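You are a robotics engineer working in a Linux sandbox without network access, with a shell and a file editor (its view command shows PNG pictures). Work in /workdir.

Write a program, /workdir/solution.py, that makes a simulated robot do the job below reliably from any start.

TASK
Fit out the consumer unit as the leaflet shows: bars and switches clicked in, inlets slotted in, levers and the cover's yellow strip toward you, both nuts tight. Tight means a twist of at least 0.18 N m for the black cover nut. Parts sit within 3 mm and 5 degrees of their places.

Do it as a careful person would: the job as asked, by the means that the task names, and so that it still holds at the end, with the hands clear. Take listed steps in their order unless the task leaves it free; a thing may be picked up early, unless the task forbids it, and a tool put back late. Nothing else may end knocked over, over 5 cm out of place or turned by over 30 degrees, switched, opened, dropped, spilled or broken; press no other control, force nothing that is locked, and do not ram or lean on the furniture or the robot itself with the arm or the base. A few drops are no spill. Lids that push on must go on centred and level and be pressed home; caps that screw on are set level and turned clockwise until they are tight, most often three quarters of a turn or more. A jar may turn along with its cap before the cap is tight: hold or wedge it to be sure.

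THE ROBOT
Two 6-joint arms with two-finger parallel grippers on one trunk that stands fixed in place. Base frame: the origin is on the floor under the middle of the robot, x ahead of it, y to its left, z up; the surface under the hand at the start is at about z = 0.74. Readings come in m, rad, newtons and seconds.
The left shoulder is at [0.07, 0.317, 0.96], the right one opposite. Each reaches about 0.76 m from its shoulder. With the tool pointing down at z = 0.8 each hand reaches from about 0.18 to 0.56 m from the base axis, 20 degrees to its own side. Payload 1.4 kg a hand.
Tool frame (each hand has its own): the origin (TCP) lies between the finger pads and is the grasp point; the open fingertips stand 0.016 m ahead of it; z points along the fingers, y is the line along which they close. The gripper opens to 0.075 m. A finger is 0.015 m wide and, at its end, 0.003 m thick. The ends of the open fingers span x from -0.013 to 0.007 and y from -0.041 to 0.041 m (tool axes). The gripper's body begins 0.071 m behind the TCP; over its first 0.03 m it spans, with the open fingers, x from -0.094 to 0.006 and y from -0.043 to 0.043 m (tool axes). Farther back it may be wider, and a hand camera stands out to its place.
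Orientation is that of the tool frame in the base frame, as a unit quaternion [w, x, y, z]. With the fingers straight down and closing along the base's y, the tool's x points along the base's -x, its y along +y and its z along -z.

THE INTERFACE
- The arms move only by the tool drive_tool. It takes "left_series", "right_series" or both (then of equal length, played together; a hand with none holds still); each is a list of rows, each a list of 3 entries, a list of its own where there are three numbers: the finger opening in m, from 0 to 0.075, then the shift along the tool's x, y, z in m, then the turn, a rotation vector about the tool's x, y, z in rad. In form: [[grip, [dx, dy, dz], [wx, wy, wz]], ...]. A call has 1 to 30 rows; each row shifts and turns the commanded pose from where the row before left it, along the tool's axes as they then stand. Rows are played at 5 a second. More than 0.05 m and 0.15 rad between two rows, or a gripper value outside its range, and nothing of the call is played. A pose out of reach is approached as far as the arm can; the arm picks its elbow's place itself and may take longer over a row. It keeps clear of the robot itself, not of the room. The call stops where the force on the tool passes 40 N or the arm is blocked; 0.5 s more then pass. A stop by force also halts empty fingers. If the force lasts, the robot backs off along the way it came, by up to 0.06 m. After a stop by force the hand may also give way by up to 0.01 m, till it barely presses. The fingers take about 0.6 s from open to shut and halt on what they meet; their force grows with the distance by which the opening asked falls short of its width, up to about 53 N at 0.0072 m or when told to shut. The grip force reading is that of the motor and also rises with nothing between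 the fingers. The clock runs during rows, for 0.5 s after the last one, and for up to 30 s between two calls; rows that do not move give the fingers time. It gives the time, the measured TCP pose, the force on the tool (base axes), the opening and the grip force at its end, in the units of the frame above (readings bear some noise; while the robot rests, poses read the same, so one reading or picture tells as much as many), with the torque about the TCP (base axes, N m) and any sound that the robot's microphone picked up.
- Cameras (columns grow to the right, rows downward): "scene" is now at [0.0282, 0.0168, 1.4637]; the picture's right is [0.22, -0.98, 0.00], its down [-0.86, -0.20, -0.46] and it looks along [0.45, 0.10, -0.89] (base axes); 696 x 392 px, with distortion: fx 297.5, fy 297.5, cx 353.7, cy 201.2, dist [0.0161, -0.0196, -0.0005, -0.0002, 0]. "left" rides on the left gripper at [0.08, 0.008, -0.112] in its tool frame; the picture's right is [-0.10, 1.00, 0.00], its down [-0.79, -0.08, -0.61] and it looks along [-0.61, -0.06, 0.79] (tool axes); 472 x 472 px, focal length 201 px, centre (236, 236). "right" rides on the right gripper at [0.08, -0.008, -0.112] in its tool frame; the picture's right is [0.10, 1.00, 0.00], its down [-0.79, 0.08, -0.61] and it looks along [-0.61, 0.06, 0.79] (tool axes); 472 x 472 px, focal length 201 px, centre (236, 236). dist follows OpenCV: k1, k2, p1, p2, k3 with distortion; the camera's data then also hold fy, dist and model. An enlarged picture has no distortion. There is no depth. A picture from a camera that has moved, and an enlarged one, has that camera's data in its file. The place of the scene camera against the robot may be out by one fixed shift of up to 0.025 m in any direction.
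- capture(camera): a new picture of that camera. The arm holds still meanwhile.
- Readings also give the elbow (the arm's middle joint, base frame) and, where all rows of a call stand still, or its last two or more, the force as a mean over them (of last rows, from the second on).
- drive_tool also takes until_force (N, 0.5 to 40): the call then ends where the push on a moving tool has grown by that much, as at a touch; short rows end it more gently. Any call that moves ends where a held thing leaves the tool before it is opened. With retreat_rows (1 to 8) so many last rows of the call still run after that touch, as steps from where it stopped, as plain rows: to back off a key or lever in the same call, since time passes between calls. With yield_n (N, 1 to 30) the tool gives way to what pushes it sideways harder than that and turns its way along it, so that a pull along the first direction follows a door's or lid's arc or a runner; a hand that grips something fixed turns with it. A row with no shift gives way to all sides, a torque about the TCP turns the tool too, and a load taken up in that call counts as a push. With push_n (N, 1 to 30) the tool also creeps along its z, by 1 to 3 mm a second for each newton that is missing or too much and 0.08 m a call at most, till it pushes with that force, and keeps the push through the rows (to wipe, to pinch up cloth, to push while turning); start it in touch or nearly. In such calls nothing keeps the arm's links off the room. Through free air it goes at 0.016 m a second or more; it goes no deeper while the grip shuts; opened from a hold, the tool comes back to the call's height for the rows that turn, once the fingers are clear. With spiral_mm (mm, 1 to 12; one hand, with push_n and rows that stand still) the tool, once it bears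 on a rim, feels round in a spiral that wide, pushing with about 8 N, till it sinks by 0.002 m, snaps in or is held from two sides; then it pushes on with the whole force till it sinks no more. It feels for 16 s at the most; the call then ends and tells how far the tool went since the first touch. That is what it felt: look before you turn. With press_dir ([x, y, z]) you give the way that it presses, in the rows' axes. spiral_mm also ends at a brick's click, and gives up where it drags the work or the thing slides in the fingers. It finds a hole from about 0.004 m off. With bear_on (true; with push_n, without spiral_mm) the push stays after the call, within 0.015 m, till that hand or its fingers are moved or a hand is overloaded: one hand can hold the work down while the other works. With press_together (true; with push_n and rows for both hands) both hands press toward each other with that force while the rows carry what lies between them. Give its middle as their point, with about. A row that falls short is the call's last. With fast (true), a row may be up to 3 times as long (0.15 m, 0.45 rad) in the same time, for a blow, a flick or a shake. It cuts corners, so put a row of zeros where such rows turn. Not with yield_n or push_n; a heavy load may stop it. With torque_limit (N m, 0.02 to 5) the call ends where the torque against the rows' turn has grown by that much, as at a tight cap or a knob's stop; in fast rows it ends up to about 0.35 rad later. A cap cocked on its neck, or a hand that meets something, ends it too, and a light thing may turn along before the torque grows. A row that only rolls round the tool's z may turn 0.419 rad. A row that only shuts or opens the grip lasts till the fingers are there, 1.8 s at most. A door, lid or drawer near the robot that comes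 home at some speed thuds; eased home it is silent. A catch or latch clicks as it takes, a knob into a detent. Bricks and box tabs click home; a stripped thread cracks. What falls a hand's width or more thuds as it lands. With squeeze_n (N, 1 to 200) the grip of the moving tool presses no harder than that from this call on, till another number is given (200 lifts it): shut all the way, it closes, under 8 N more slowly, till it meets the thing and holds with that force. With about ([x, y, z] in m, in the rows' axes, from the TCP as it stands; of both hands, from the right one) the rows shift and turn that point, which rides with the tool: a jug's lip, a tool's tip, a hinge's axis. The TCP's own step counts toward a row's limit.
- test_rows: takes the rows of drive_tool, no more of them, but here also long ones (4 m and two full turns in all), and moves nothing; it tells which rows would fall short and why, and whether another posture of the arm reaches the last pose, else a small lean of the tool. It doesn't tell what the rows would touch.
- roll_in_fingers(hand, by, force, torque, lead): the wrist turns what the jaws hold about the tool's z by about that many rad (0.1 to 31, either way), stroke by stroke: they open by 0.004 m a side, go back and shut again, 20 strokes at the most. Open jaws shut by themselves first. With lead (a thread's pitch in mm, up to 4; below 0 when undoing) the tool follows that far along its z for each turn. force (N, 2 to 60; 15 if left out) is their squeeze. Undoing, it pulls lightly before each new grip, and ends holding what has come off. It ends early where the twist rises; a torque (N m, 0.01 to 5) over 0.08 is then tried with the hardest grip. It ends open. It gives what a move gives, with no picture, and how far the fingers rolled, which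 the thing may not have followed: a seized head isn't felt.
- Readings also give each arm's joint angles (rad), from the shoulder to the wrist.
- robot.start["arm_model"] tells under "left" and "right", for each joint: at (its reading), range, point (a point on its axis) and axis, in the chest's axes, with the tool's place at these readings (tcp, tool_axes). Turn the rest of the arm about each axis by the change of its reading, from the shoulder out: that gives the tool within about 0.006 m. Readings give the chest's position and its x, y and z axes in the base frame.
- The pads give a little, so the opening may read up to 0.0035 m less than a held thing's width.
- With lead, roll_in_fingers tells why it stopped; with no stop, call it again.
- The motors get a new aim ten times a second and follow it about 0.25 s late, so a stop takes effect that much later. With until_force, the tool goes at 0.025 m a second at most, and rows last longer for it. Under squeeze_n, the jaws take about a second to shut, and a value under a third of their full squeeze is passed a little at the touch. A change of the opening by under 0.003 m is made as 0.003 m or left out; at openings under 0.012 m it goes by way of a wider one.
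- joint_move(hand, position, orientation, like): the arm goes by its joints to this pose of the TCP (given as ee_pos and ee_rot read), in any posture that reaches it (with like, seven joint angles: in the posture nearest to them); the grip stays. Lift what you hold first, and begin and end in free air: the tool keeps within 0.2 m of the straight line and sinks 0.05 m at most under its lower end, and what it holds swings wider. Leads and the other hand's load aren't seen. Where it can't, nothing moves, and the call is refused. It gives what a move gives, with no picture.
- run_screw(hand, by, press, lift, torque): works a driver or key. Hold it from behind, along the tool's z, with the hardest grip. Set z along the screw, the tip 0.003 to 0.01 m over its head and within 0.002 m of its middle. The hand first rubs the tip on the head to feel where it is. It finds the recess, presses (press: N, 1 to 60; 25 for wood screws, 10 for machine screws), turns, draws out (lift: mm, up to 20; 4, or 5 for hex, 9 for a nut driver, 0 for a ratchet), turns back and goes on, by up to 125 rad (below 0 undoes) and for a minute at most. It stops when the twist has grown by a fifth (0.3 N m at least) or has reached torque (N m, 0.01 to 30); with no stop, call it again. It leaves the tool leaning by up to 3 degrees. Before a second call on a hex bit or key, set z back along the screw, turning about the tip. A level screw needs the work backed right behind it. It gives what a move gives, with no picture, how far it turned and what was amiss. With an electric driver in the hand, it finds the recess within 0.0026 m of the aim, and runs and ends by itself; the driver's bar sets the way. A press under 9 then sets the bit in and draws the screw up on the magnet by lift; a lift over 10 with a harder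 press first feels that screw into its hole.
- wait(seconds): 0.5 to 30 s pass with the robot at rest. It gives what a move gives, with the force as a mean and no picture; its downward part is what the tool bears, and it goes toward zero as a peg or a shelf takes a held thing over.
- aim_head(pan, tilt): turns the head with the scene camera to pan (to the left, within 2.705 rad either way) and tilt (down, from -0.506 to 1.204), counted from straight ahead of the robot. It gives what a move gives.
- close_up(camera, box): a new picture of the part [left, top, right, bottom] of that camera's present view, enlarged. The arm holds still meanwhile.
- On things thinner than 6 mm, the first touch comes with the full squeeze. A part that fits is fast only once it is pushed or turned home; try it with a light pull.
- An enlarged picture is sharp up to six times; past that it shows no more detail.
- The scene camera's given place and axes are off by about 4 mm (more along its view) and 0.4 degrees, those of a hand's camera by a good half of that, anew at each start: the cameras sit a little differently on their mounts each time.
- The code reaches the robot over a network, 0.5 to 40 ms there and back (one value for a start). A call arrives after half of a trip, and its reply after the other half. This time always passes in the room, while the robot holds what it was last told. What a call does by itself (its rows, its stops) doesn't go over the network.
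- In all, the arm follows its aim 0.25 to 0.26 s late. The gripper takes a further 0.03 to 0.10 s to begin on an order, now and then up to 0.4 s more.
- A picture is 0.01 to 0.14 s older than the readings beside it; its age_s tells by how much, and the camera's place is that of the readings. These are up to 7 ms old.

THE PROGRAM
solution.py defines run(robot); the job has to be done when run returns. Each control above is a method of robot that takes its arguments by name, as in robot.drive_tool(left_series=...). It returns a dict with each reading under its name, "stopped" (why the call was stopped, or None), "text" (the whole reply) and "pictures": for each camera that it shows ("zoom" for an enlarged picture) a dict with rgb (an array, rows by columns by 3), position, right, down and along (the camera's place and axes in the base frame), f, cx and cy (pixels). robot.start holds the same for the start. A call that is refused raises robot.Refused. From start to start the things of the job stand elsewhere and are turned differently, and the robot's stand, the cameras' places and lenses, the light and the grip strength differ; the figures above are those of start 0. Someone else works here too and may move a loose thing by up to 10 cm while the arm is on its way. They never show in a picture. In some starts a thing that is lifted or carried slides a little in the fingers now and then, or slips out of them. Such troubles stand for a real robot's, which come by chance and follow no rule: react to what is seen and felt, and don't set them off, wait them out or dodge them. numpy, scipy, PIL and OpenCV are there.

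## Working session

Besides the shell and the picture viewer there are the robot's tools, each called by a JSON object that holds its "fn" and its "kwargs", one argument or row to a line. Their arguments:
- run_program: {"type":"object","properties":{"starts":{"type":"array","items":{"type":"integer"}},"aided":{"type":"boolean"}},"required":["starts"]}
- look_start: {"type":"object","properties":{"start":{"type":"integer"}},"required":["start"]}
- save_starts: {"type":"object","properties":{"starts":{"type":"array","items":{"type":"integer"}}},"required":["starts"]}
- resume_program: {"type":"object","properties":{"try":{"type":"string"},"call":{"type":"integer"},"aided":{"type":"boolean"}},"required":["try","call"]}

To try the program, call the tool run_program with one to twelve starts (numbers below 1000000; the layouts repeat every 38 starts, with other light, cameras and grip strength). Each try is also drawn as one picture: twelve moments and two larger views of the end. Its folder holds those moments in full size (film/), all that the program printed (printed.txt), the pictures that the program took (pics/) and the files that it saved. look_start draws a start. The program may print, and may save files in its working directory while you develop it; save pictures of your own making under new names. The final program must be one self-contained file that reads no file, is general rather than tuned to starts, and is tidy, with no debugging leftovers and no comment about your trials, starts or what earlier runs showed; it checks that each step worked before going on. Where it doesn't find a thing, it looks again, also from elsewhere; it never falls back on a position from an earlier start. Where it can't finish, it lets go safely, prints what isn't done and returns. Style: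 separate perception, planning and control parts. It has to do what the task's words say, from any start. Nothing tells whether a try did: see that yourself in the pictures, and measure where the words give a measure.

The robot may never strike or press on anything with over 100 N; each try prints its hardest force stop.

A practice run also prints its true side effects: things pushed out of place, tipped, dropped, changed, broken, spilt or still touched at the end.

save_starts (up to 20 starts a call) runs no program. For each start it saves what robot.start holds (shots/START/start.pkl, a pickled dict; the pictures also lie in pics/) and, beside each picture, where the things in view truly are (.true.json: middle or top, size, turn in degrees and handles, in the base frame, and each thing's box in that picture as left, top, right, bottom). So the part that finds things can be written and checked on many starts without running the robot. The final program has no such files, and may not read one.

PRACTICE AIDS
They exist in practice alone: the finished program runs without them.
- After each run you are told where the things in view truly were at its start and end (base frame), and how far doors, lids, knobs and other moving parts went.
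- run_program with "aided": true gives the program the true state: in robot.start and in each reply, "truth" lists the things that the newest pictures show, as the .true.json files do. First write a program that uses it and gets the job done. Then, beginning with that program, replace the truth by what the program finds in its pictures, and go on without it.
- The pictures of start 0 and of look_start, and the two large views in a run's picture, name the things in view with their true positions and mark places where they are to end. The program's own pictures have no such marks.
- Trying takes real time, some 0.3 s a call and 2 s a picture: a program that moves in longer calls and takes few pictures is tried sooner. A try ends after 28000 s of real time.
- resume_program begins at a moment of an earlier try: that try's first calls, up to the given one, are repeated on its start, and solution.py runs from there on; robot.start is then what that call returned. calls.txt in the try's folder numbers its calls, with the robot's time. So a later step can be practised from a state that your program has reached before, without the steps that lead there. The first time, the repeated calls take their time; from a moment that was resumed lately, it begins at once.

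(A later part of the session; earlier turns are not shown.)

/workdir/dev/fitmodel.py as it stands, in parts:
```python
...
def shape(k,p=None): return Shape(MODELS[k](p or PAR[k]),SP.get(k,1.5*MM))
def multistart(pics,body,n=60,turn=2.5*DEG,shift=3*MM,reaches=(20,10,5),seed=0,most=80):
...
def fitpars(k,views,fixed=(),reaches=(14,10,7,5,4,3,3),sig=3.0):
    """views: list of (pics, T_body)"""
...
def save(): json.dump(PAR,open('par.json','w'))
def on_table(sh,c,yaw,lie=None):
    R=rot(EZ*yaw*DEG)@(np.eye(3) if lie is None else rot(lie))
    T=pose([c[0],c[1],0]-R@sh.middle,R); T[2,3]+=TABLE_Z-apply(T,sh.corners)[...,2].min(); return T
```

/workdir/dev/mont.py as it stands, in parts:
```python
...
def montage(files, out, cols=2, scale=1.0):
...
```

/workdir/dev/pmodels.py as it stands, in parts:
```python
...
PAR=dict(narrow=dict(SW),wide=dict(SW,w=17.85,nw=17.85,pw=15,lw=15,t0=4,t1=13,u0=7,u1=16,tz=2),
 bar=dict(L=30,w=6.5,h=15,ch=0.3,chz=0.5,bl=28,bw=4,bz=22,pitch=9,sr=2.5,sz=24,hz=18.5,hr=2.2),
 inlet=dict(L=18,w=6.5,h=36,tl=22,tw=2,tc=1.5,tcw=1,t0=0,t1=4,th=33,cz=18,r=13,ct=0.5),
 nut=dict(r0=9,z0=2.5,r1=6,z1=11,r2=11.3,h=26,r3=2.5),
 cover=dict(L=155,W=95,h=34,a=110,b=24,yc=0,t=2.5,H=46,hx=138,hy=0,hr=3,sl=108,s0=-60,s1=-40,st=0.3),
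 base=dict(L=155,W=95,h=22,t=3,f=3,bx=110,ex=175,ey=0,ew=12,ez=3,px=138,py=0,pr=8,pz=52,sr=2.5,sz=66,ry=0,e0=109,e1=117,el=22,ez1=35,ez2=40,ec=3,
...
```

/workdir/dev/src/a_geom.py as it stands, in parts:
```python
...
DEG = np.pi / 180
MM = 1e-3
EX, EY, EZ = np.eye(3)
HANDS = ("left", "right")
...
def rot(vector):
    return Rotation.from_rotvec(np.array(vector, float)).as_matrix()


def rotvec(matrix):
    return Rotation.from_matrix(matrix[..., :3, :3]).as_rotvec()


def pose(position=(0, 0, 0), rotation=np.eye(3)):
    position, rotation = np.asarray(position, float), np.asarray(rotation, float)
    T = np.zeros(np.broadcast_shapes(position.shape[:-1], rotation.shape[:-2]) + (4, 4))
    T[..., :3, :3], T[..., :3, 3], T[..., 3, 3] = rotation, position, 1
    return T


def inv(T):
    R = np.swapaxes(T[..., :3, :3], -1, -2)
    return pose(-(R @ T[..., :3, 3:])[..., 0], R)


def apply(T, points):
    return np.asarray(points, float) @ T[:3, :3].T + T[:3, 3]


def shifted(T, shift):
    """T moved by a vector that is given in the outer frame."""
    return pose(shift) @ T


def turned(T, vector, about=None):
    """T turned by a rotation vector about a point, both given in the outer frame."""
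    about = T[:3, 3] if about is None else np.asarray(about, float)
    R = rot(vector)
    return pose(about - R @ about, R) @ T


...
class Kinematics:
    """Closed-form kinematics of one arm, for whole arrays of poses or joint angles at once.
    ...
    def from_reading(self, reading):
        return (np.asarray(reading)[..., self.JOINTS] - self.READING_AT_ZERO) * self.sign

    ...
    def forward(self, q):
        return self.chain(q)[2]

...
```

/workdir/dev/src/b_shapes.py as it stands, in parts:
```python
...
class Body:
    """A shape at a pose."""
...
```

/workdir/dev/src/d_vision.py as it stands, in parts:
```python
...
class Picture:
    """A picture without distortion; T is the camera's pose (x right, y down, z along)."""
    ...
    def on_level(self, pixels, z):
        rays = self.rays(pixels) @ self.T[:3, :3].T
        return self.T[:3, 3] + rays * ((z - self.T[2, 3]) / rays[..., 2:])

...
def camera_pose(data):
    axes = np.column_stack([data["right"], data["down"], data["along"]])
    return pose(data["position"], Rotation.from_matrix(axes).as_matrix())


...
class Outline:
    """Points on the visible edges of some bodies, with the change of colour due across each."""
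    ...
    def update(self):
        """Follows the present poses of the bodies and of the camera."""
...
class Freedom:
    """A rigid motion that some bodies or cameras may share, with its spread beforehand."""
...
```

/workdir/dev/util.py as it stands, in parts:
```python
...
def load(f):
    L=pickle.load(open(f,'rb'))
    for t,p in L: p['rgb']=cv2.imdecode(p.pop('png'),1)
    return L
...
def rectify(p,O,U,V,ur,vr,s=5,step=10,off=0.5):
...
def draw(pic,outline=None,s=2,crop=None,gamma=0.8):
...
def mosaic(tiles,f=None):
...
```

View /tmp/a.png

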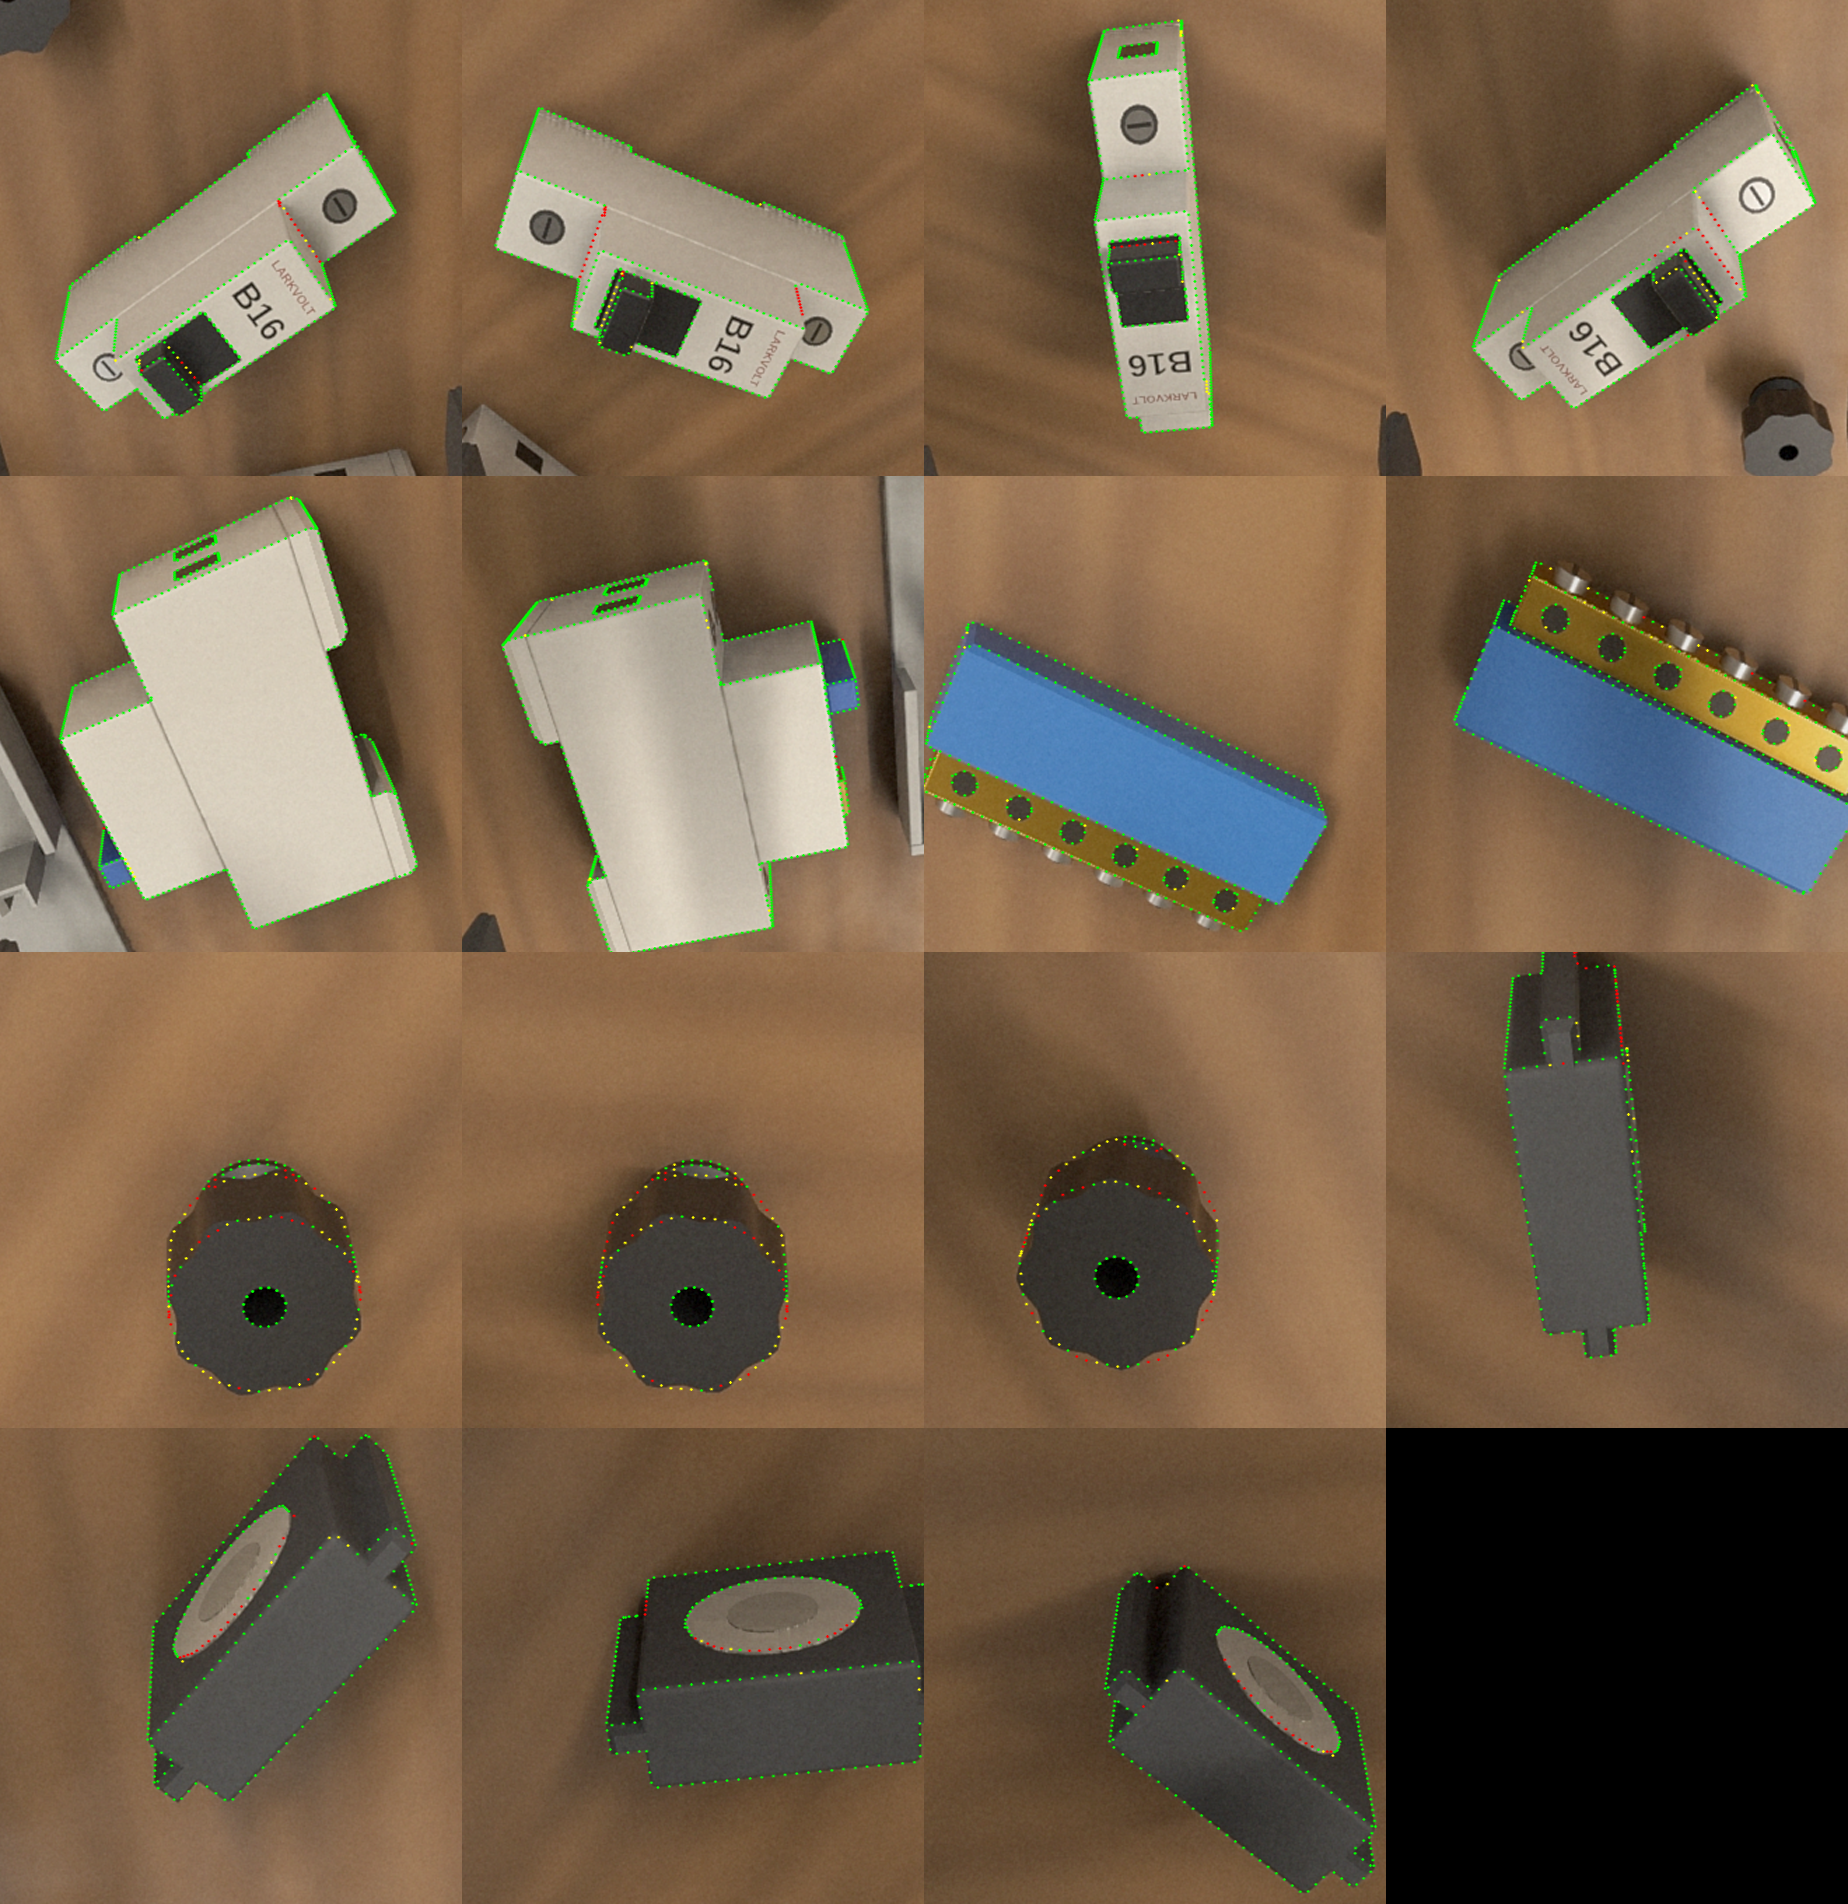

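```bash
cd /workdir/dev; cat > fm2.py <<'EOF'
from fitmodel import *
PAR['narrow'].update(w=8.85,nw=8.85,ch=1.5,gap=17.8,chg=2.3,che=1.0,chz=2.5,foot=5.6,sh=44,nl=22.1,nz=66,pw=6.8,p0=-18,p1=0,pt=0.4,lw=6.7,l0=-16.7,l1=-10.4,lz=73,hw=3.9,h0=20,h1=30)
PAR['wide'].update({k:v for k,v in PAR['narrow'].items()}); PAR['wide'].update(w=17.85,nw=17.85,pw=15.8,lw=15.7)
PAR['bar'].update(h=16,ch=1,chz=1,bw=3.75,bz=24,sz=26,hz=20,hr=1.95)
PAR['inlet'].update(L=17.3,w=6.9,tc=0.5,tcw=0.5,t1=1,th=35,r=11.5)
PAR['nut'].update(r0=8.5,z0=2,z1=12,r2=12.2,r3=2.75); save()
from scipy.optimize import least_squares
L=load('../data/close_38.pkl')
# hand-picked points in two mosaics
def ray(i,x,y):
    x/=1.1;y/=1.1; c=min(int(x//472),2); r=int(y>=390); p=L[i+1+3*r+c][1]
    return np.array([(x-472*c-p['cx'])/p['f'],(y-390*r-p['cy'])/p['f']])
A=dict(fl=(1140,320),fr=(52,447),pl=(1051,703),sl=(1064,732),pr=(232,758),sr=(199,789),b1f=(960,412),b1b=(953,480),b2f=(737,435),b2b=(743,501),b6f=(248,488),b6b=(284,548),ef=(974,611),fif=(1100,338))
B=dict(bl=(801,47),br=(846,922),pl=(349,201),sl=(309,206),b1f=(200,359),b1b=(266,350),b2f=(329,583),b2b=(385,576),ef=(346,322),eb=(536,293),i1f=(737,314),i1b=(781,312),wl=(814,290),wr=(846,850),bib=(785,81),i2f=(762,517),i2b=(796,516))
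ks='h py pz sz px by ba bb bz2 e1 el ry ez2 iy ib ia iz2 bx f'.split()
def pts(p):
    L_,W=155,95;k=2.5
    return dict(fl=(-L_,-W,p['h']),fr=(L_,-W,p['h']),bl=(-L_,W,p['h']),br=(L_,W,p['h']),pl=(-p['px'],p['py'],p['pz']),pr=(p['px'],p['py'],p['pz']),sl=(-p['px'],p['py'],p['sz']),sr=(p['px'],p['py'],p['sz']),
     b1f=(-80-p['ba']-k,p['by']-p['bb']-k,p['bz2']),b1b=(-80-p['ba']-k,p['by']+p['bb']+k,p['bz2']),b2f=(-80+p['ba']+k,p['by']-p['bb']-k,p['bz2']),b2b=(-80+p['ba']+k,p['by']+p['bb']+k,p['bz2']),b6f=(80+p['ba']+k,p['by']-p['bb']-k,p['bz2']),b6b=(80+p['ba']+k,p['by']+p['bb']+k,p['bz2']),
     ef=(-p['e1'],p['ry']-p['el'],p['ez2']),eb=(-p['e1'],p['ry']+p['el'],p['ez2']),i1f=(-84-p['ia']-3,p['iy']-p['ib']-3,p['iz2']),i1b=(-84-p['ia']-3,p['iy']+p['ib']+3,p['iz2']),i2f=(-84+p['ia']+3,p['iy']-p['ib']-3,p['iz2']),i2b=(-84+p['ia']+3,p['iy']+p['ib']+3,p['iz2']),wl=(-p['bx'],W,p['h']),wr=(p['bx'],W,p['h']),fif=(-152,-92,p['f']),bib=(-152,92,p['f']))
TB=pose([0.425,0.125,0.74],rot(EZ*-77*DEG)); P0=PAR['base']
def cams(x): return [shifted(turned(camera_pose(L[i][1]),x[6*j+3:6*j+6]*0.05),x[6*j:6*j+3]*0.02) for j,i in enumerate((44,58))]
def res(x):
    Q=pts(dict(P0,**{k:P0[k]+v*5 for k,v in zip(ks,x[12:])})); r=[x]
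    for T,i,D in zip(cams(x),(44,58),(A,B)):
        for n,uv in D.items():
            c=apply(inv(T)@TB,np.array(Q[n])*MM); r.append((c[:2]/c[2]-ray(i,*uv))*600)
    return np.concatenate(r)
s=least_squares(res,np.zeros(12+len(ks)),loss='soft_l1'); print(np.round(s.fun[12+len(ks):],1)); print({k:round(P0[k]+v*5,1) for k,v in zip(ks,s.x[12:])})
PAR['base'].update({k:P0[k]+v*5 for k,v in zip(ks,s.x[12:])}); p=PAR['base']; p['ez1']=p['ez2']-5;p['bz1']=p['bz2']-3;p['iz1']=p['iz2']-4;p['ey']=p['py']
V=[]
for T,i in zip(cams(s.x),(44,58)): V.append(([Picture(mosaic([q for t,q in L[i+1:i+7]]),T)],TB))
fitpars('base',V,fixed=['L'],reaches=(6,5,4,3,3))
for i in (30,37,51,65,72):
    f=Picture(L[i][1]); sc=multistart([f],Body(shape('base'),TB),n=45,reaches=(12,6,3)); print(i,sc)
    m=Picture(mosaic([q for t,q in L[i+1:i+7]]),f.T); Fit([m],[Body(shape('base'),TB)],[Freedom([m],m.T[:3,3],5*MM,1*DEG)]); V.append(([m],TB))
fitpars('base',V,fixed=['L'],reaches=(10,8,6,5,4,3,3)); save(); pickle.dump([(v[0][0].T) for v in V],open('/tmp/VB.pkl','wb'))
montage([draw(V[j][0][0],Outline(V[j][0][0],[Body(shape('base'),TB)],most=2000),1.25,(0,0,1416,620)) for j in (3,4)],'/tmp/a.png',1,1)
EOF
python3 fm2.py
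```

```text
[-1.1  1.   0.1  0.4 -0.8 -0.4  1.6  0.5  0.   0.4 -0.  -0.6 -1.1 -0.   1.6  0.5 -1.5  0.2  1.   0.3  0.5 -0.3 -1.2 -1.   1.8 -0.2  0.1 -7.9  0.2 -0.2  0.9
 -1.2 -0.3  3.1  0.4 -1.3 -0.3 -0.2  1.   0.2  0.2 -0.3 -0.8  0.2  0.1 -0.5  0.1  3.8  0.7  1.2 -0.8 -1.7 -0.   0.3 -1.6 15.  -0.5 -0.6 -0.5  1.2  0.6 -1.6]
{'h': np.float64(22.1), 'py': np.float64(-0.2), 'pz': np.float64(52.3), 'sz': np.float64(68.5), 'px': np.float64(138.6), 'by': np.float64(-66.3), 'ba': np.float64(30.8), 'bb': np.float64(7.2), 'bz2': np.float64(9.0), 'e1': np.float64(118.6), 'el': np.float64(24.0), 'ry': np.float64(2.0), 'ez2': np.float64(29.3), 'iy': np.float64(80.3), 'ib': np.float64(2.4), 'ia': np.float64(22.7), 'iz2': np.float64(28.3), 'bx': np.float64(112.4), 'f': np.float64(4.0)}
base W=94.95 h=21.15? t=2.87 f=3.17? bx=112.16 ex=176.84 ey=0.01 ew=11.77 ez=3.02? px=137.85 py=0.03 pr=7.15 pz=52.04? sr=2.50? sz=68.52? ry=0.10 e0=109.43 e1=118.01 el=21.98 ez1=25.23? ez2=29.29? ec=2.96? bp=80.00 by=-65.93 ba=30.32 bb=6.81 bt=2.54 bc=2.59 bz1=7.55? bz2=8.98? bi=24.43 ip=56.01 iy=80.12 ia=22.32 ib=2.29 it=3.16 ic=1.79 iz1=25.28? iz2=27.30? ii=18.27 rz=10.50? inl 0.6986675777246327
30 0.6413031454136306
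37 0.6794385091369665
51 0.5838571763598976
65 0.6186085872284376
72 0.6626382621214341
base W=94.92 h=21.18? t=2.83 f=3.14? bx=112.11 ex=177.00 ey=0.03 ew=11.80 ez=2.85? px=137.91 py=0.09 pr=7.09 pz=52.07? sr=2.50? sz=68.52? ry=0.11 e0=109.46 e1=118.05 el=21.99 ez1=25.21? ez2=29.32? ec=2.96? bp=80.04 by=-65.91 ba=30.21 bb=6.75 bt=2.63 bc=2.67 bz1=8.11? bz2=8.86? bi=24.43 ip=56.02 iy=80.17 ia=22.32 ib=2.31 it=3.15 ic=1.67 iz1=25.25? iz2=27.28? ii=18.37 rz=10.50? inl 0.703757225433526
```

View /tmp/a.png

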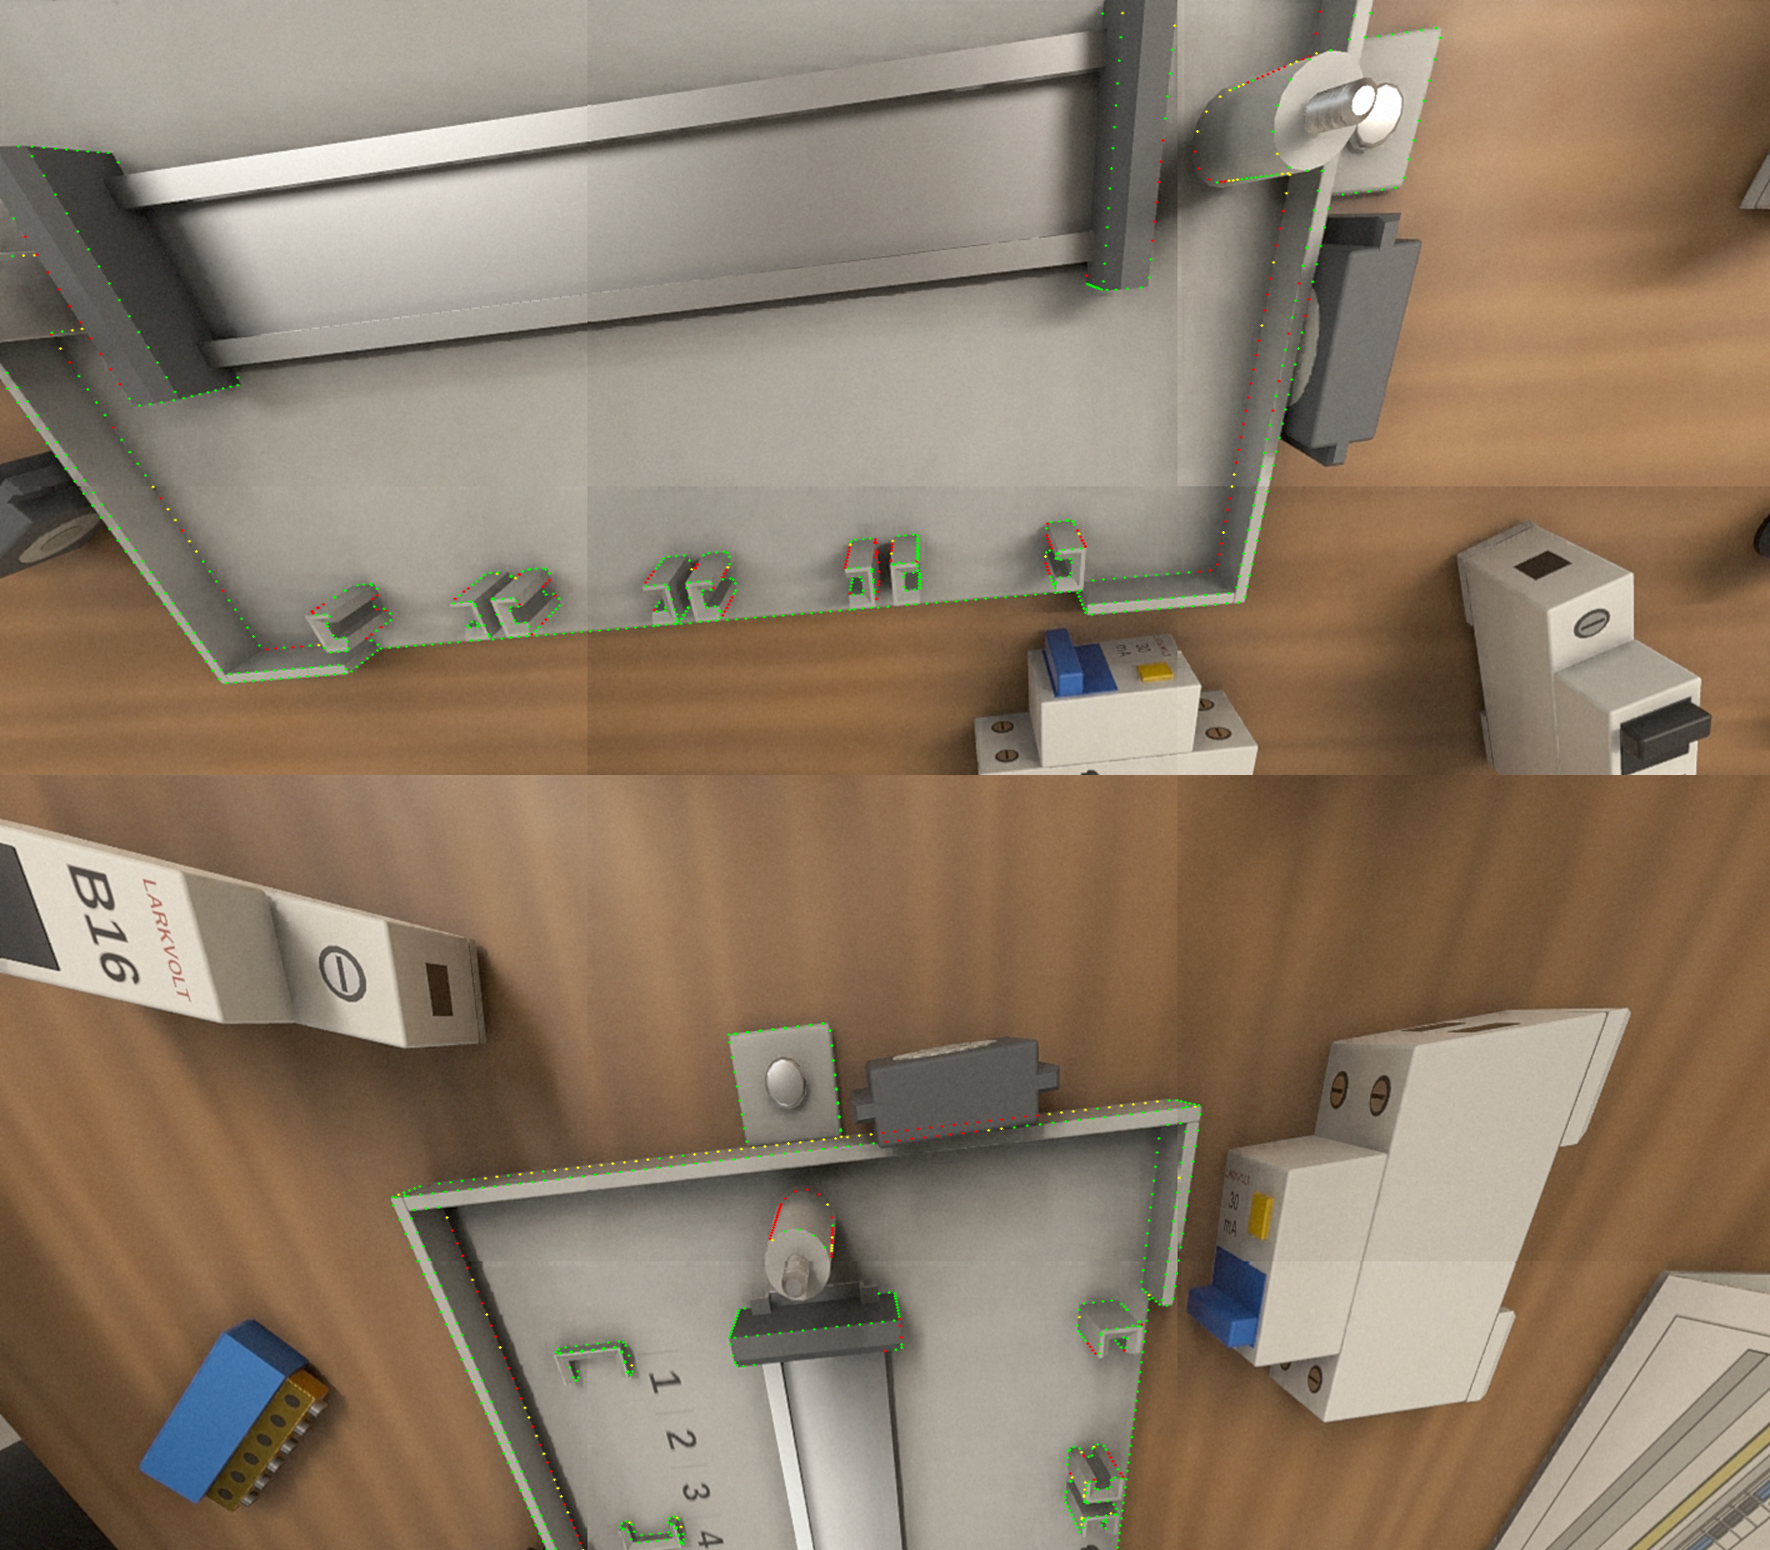

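```bash
cd /workdir/dev; cat > fm3.py <<'EOF'
from fitmodel import *
from scipy.optimize import least_squares
L=load('../data/close_38.pkl'); TB=pose([0.425,0.125,0.74],rot(EZ*-77*DEG))
Ts=pickle.load(open('/tmp/VB.pkl','rb')); ims=[]
def asdict(m,T): return dict(m,position=T[:3,3],right=T[:3,0],down=T[:3,1],along=T[:3,2])
d=pickle.load(open('/workdir/shots/38/start.pkl','rb'))
for T,i in zip(Ts,(44,58,30,37,51,65,72)):
    h=L[i][0][2];K=Kinematics(h,d['arm_model'][h],np.array(d['chest position'])); q=K.from_reading(L[i][0][3])
    C=camera_pose(L[i][1]); E=T@inv(C); tcp=K.forward(q)[:3,3]
    print(i,h,np.round(q,2),'rot',np.round(rotvec(E)/DEG,2),'tcp err',np.round((apply(E,tcp)-tcp)/MM,1))
m=asdict(mosaic([q for t,q in L[31:37]]),Ts[2])
ims.append(rectify(m,apply(TB,[0,0,0.003]),TB[:3,0],TB[:3,1],(-125,125),(-80,-35),7,18))
ims.append(rectify(m,apply(TB,[0,0,0.0105]),TB[:3,0],TB[:3,1],(-125,125),(-25,25),7,10))
m=asdict(mosaic([q for t,q in L[45:51]]),Ts[0])
ims.append(rectify(m,apply(TB,[0,0,0.0105]),TB[:3,0],TB[:3,1],(-125,125),(-25,25),7,10))
ims.append(np.hstack([rectify(m,apply(TB,[0,0,0]),TB[:3,0],TB[:3,2],r,(0,75),7,10) for r in((-160,-100),(100,160))]))
S=mosaic([p for t,p in load('../data/scene_2.pkl') if t=='tile']); pic=Picture(S)
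c=pic.on_level(np.array([(1186,170),(1346,216),(1317,442),(1122,378)])/0.6,0.774); print(np.linalg.norm(np.roll(c,1,0)-c,axis=1))
u=(c[2]+c[3]-c[0]-c[1]); TC=pose([*c.mean(0)[:2],0.74],rot(EZ*np.arctan2(u[1],u[0])))
for n,uv,z in [('hole',(1223,395),.774),('hole',(1262,202),.774),('strip',(1171,354),.774),('strip',(1226,207),.774),('col',(1202,366),.786),('col',(1286,215),.786)]: print(n,apply(inv(TC),pic.on_level(np.array(uv)/0.6,z))/MM)
cv2.imwrite('/tmp/a.png',np.vstack([np.pad(i,((0,4),(0,1750-i.shape[1]),(0,0))) for i in ims])); print(TC)
EOF
python3 fm3.py
```

```text
44 left [-0.27  0.49  0.14  0.96 -0.   -0.5 ] rot [-1.78 -2.7  -0.19] tcp err [ -1.7 -13.4   2. ]
58 left [-0.33  0.81 -0.42  1.17 -0.    1.02] rot [-2.12 -2.41 -0.23] tcp err [-0.4 -9.9  1.7]
30 left [-0.36  0.76 -0.33  1.13 -0.   -0.59] rot [-1.96 -2.54 -0.43] tcp err [ -2.4 -14.9   2.2]
37 left [-0.15  0.97 -0.71  1.3   0.   -0.39] rot [-1.48 -2.94 -0.28] tcp err [ -3.  -10.4   1.7]
51 left [-0.3   0.5   0.1   0.96 -0.    1.03] rot [-2.05 -2.56 -0.18] tcp err [ -0.6 -11.5   2.1]
65 left [-0.5   0.46  0.18  0.94 -0.    0.85] rot [-2.5  -2.07 -0.2 ] tcp err [ -0.7 -14.3   1.5]
72 left [-0.08  0.43  0.23  0.92  0.   -1.65] rot [-1.12 -2.82 -0.52] tcp err [ -0.8 -14.7   5.1]
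[0.3168 0.1912 0.3126 0.1974]
hole [138.6574   2.5829  34.    ]
hole [-140.9581   -0.3544   34.    ]
strip [112.5324 -57.32    34.    ]
strip [-115.3056  -39.1222   34.    ]
col [121.5037 -27.282   46.    ]
col [-119.9725   25.0398   46.    ]
[[-0.9144 -0.4049  0.      0.4719]
 [ 0.4049 -0.9144  0.     -0.4273]
 [ 0.      0.      1.      0.74  ]
 [ 0.      0.      0.      1.    ]]
```

View /tmp/a.png

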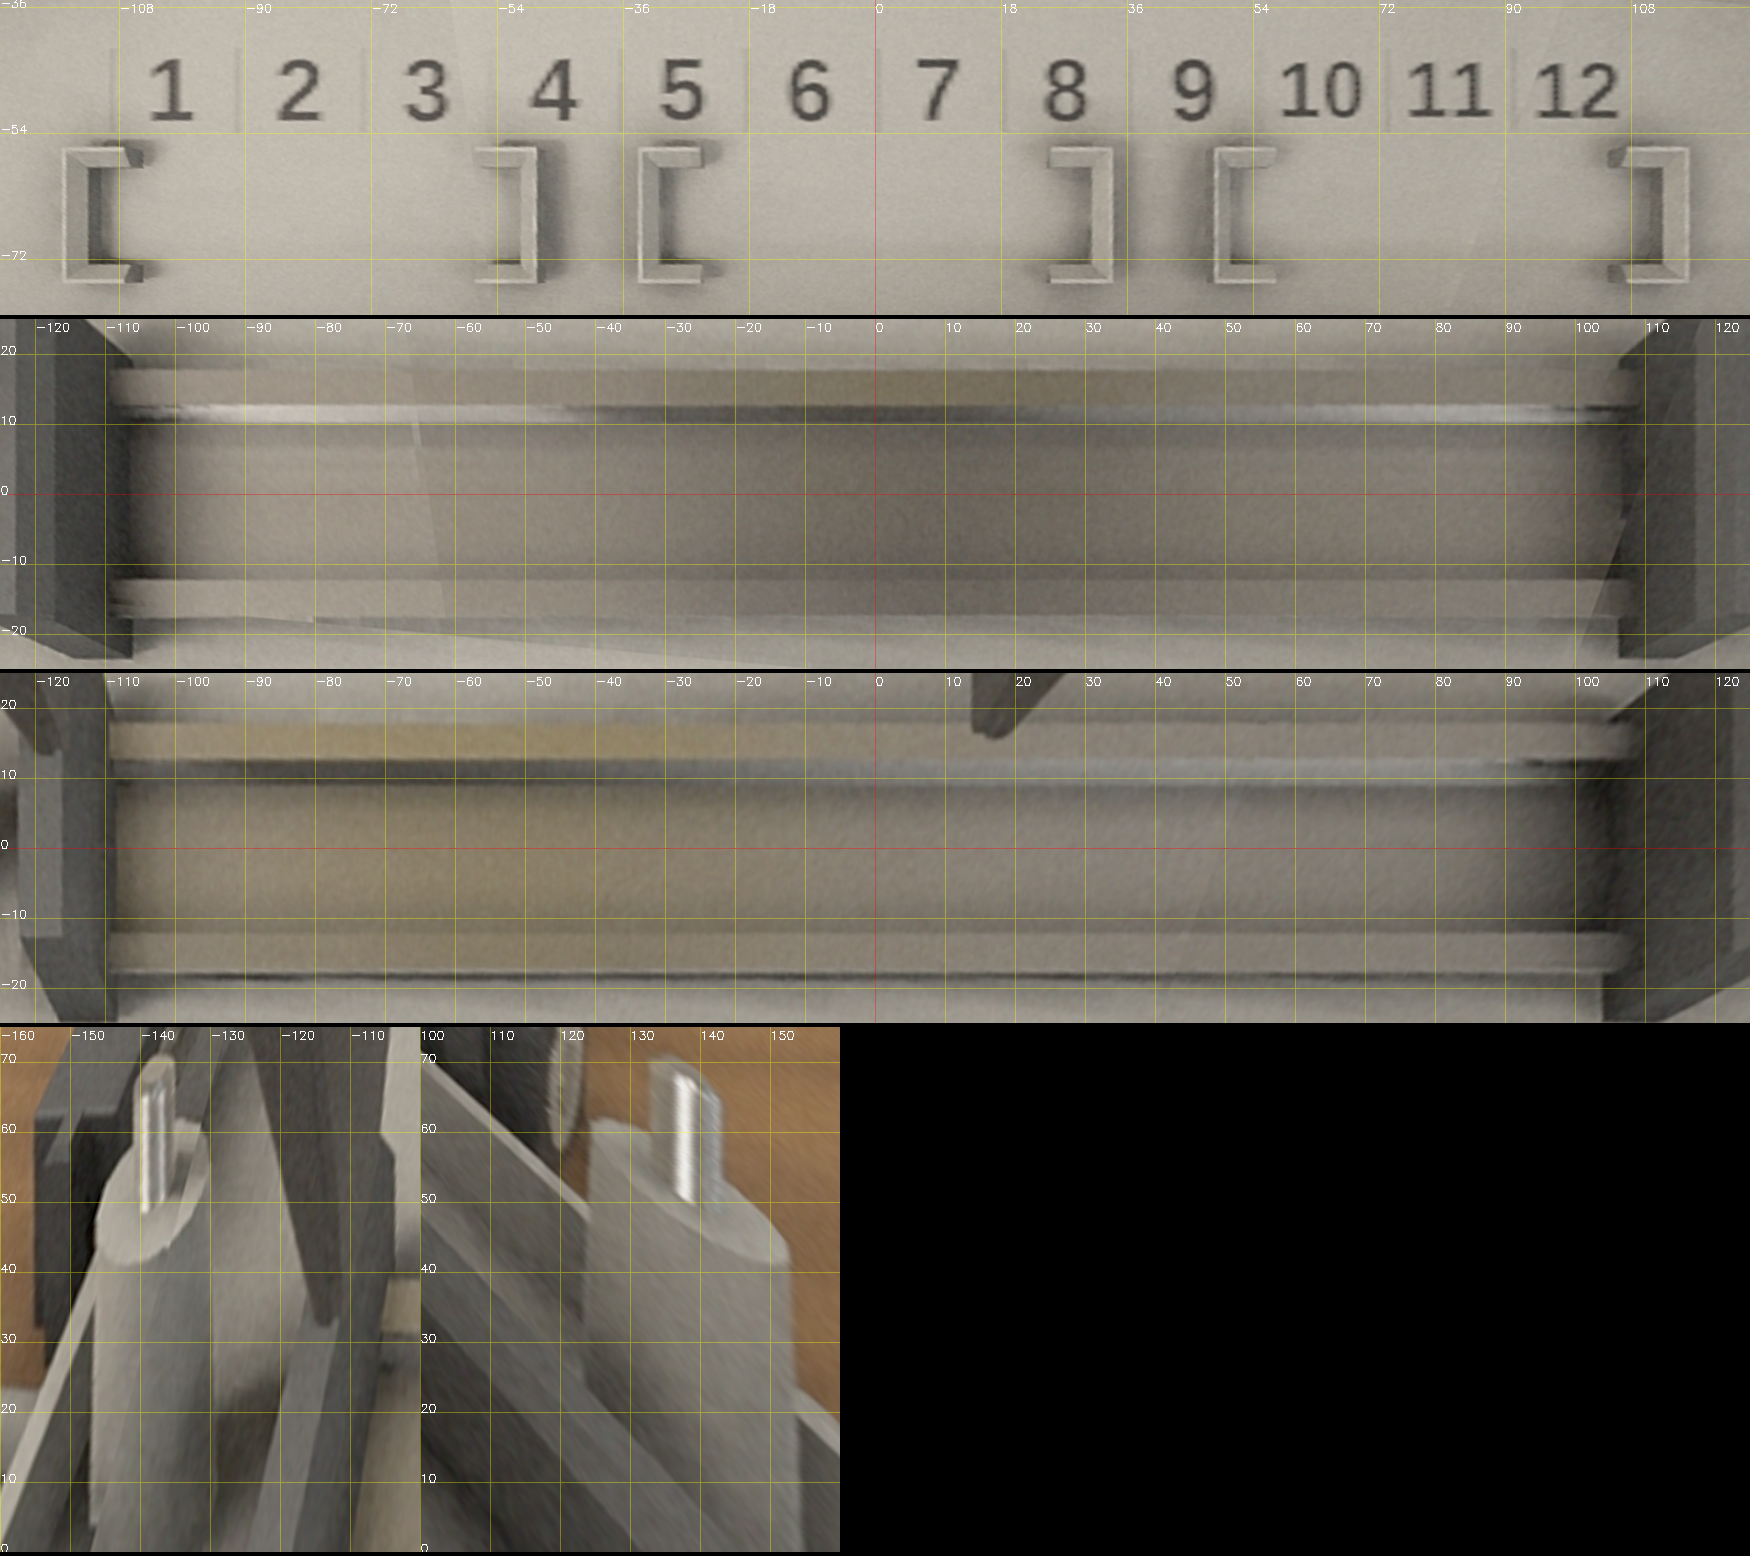

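```bash
cd /workdir/dev; cat > fm4.py <<'EOF'
from fitmodel import *
L=load('../data/close_38.pkl')
PAR['cover'].update(a=116.5,b=23.3,t=2.5,sl=112,s0=-56,s1=-39)
S=mosaic([p for t,p in load('../data/scene_2.pkl') if t=='tile']); pic=Picture(S)
TC=pose([.4719,-.4273,.74],rot(EZ*np.arctan2(.4049,-.9144)))
Fit([pic],[Body(shape('cover'),TC)],[Freedom([pic],pic.T[:3,3],20*MM,0.5*DEG)])
V=[([pic],TC)]; fitpars('cover',V,fixed=['L','H'],reaches=(6,4,3,3))
TC=on_table(shape('cover'),(0.497,-0.259),166)
for i in (79,86,93,100):
    f=Picture(L[i][1]); sc=multistart([f],Body(shape('cover'),TC),n=45,reaches=(12,6,3)); print(i,sc)
    m=Picture(mosaic([q for t,q in L[i+1:i+7]]),f.T); Fit([m],[Body(shape('cover'),TC)],[Freedom([m],m.T[:3,3],5*MM,1*DEG)]); V.append(([m],TC))
fitpars('cover',V,fixed=['L'],reaches=(10,8,6,5,4,3,3)); save()
d=pickle.load(open('/workdir/shots/38/start.pkl','rb'))
for (m,_),i in zip(V[1:],(79,86,93,100)):
    h=L[i][0][2];K=Kinematics(h,d['arm_model'][h],np.array(d['chest position'])); q=K.from_reading(L[i][0][3])
    C=camera_pose(L[i][1]); E=m[0].T@inv(C); tcp=K.forward(q)[:3,3]
    print(i,h,np.round(q,2),'rot',np.round(rotvec(E)/DEG,2),'tcp err',np.round((apply(E,tcp)-tcp)/MM,1))
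G=load('../data/grip1.pkl')
a=draw(V[3][0][0],Outline(V[3][0][0],[Body(shape('cover'),TC)],most=2000),1)
cv2.imwrite('/tmp/a.png',a)
for h in HANDS:
    A=[]
    for s in range(40):
        d=pickle.load(open(f'/workdir/shots/{s}/start.pkl','rb')); w,x,y,z=d[h+'_ee_rot']
        A.append(inv(pose(d[h+'_ee_pos'],Rotation.from_quat([x,y,z,w]).as_matrix()))@camera_pose(d['pictures'][h]))
    print(np.hstack([np.mean(A,0),np.std(A,0)])[:3])
EOF
python3 fm4.py
```

```text
cover W=95.47 h=32.84 a=111.13 b=23.52 yc=-0.43 t=2.81 hx=138.20? hy=-0.24 hr=2.95 sl=110.90 s0=-60.38 s1=-38.46 st=0.12? inl 0.8991138377641446
79 0.6963677258797456
86 0.7358273571925809
93 0.6911869728269451
100 0.5934244828834802
cover W=94.99 h=32.87 a=110.95 b=23.47 yc=-0.05 t=2.86 H=45.76 hx=137.99 hy=-0.02 hr=3.30 sl=111.00 s0=-59.96 s1=-37.99 st=0.20 inl 0.8493738819320215
79 right [ 0.09  0.67 -0.25  1.15  0.01  0.33] rot [-0.34  2.14 -3.58] tcp err [-2.  -0.9  3.5]
86 right [ 0.18  0.76 -0.41  1.21  0.   -1.13] rot [-0.94  2.11 -3.63] tcp err [-2.5 -6.9  2.5]
93 right [-0.    0.68 -0.23  1.14  0.    1.73] rot [-0.11  2.08 -3.26] tcp err [1.9 1.  1.1]
100 right [ 0.25  0.44  0.13  1.02  0.01 -0.26] rot [-1.09  2.27 -3.58] tcp err [-3.  -3.5  3.5]
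[[-0.0976 -0.7871 -0.609   0.0797  0.001   0.0007  0.0009  0.0001]
 [ 0.9952 -0.0771 -0.0598  0.0074  0.0001  0.0008  0.0012  0.0002]
 [ 0.0001 -0.612   0.7909 -0.1121  0.001   0.0009  0.0007  0.0002]]
[[ 0.0971 -0.7871 -0.6091  0.0781  0.0012  0.0007  0.0009  0.0002]
 [ 0.9953  0.0769  0.0593 -0.0067  0.0001  0.001   0.0012  0.0002]
 [ 0.0001 -0.612   0.7909 -0.112   0.0009  0.0009  0.0007  0.0002]]
```

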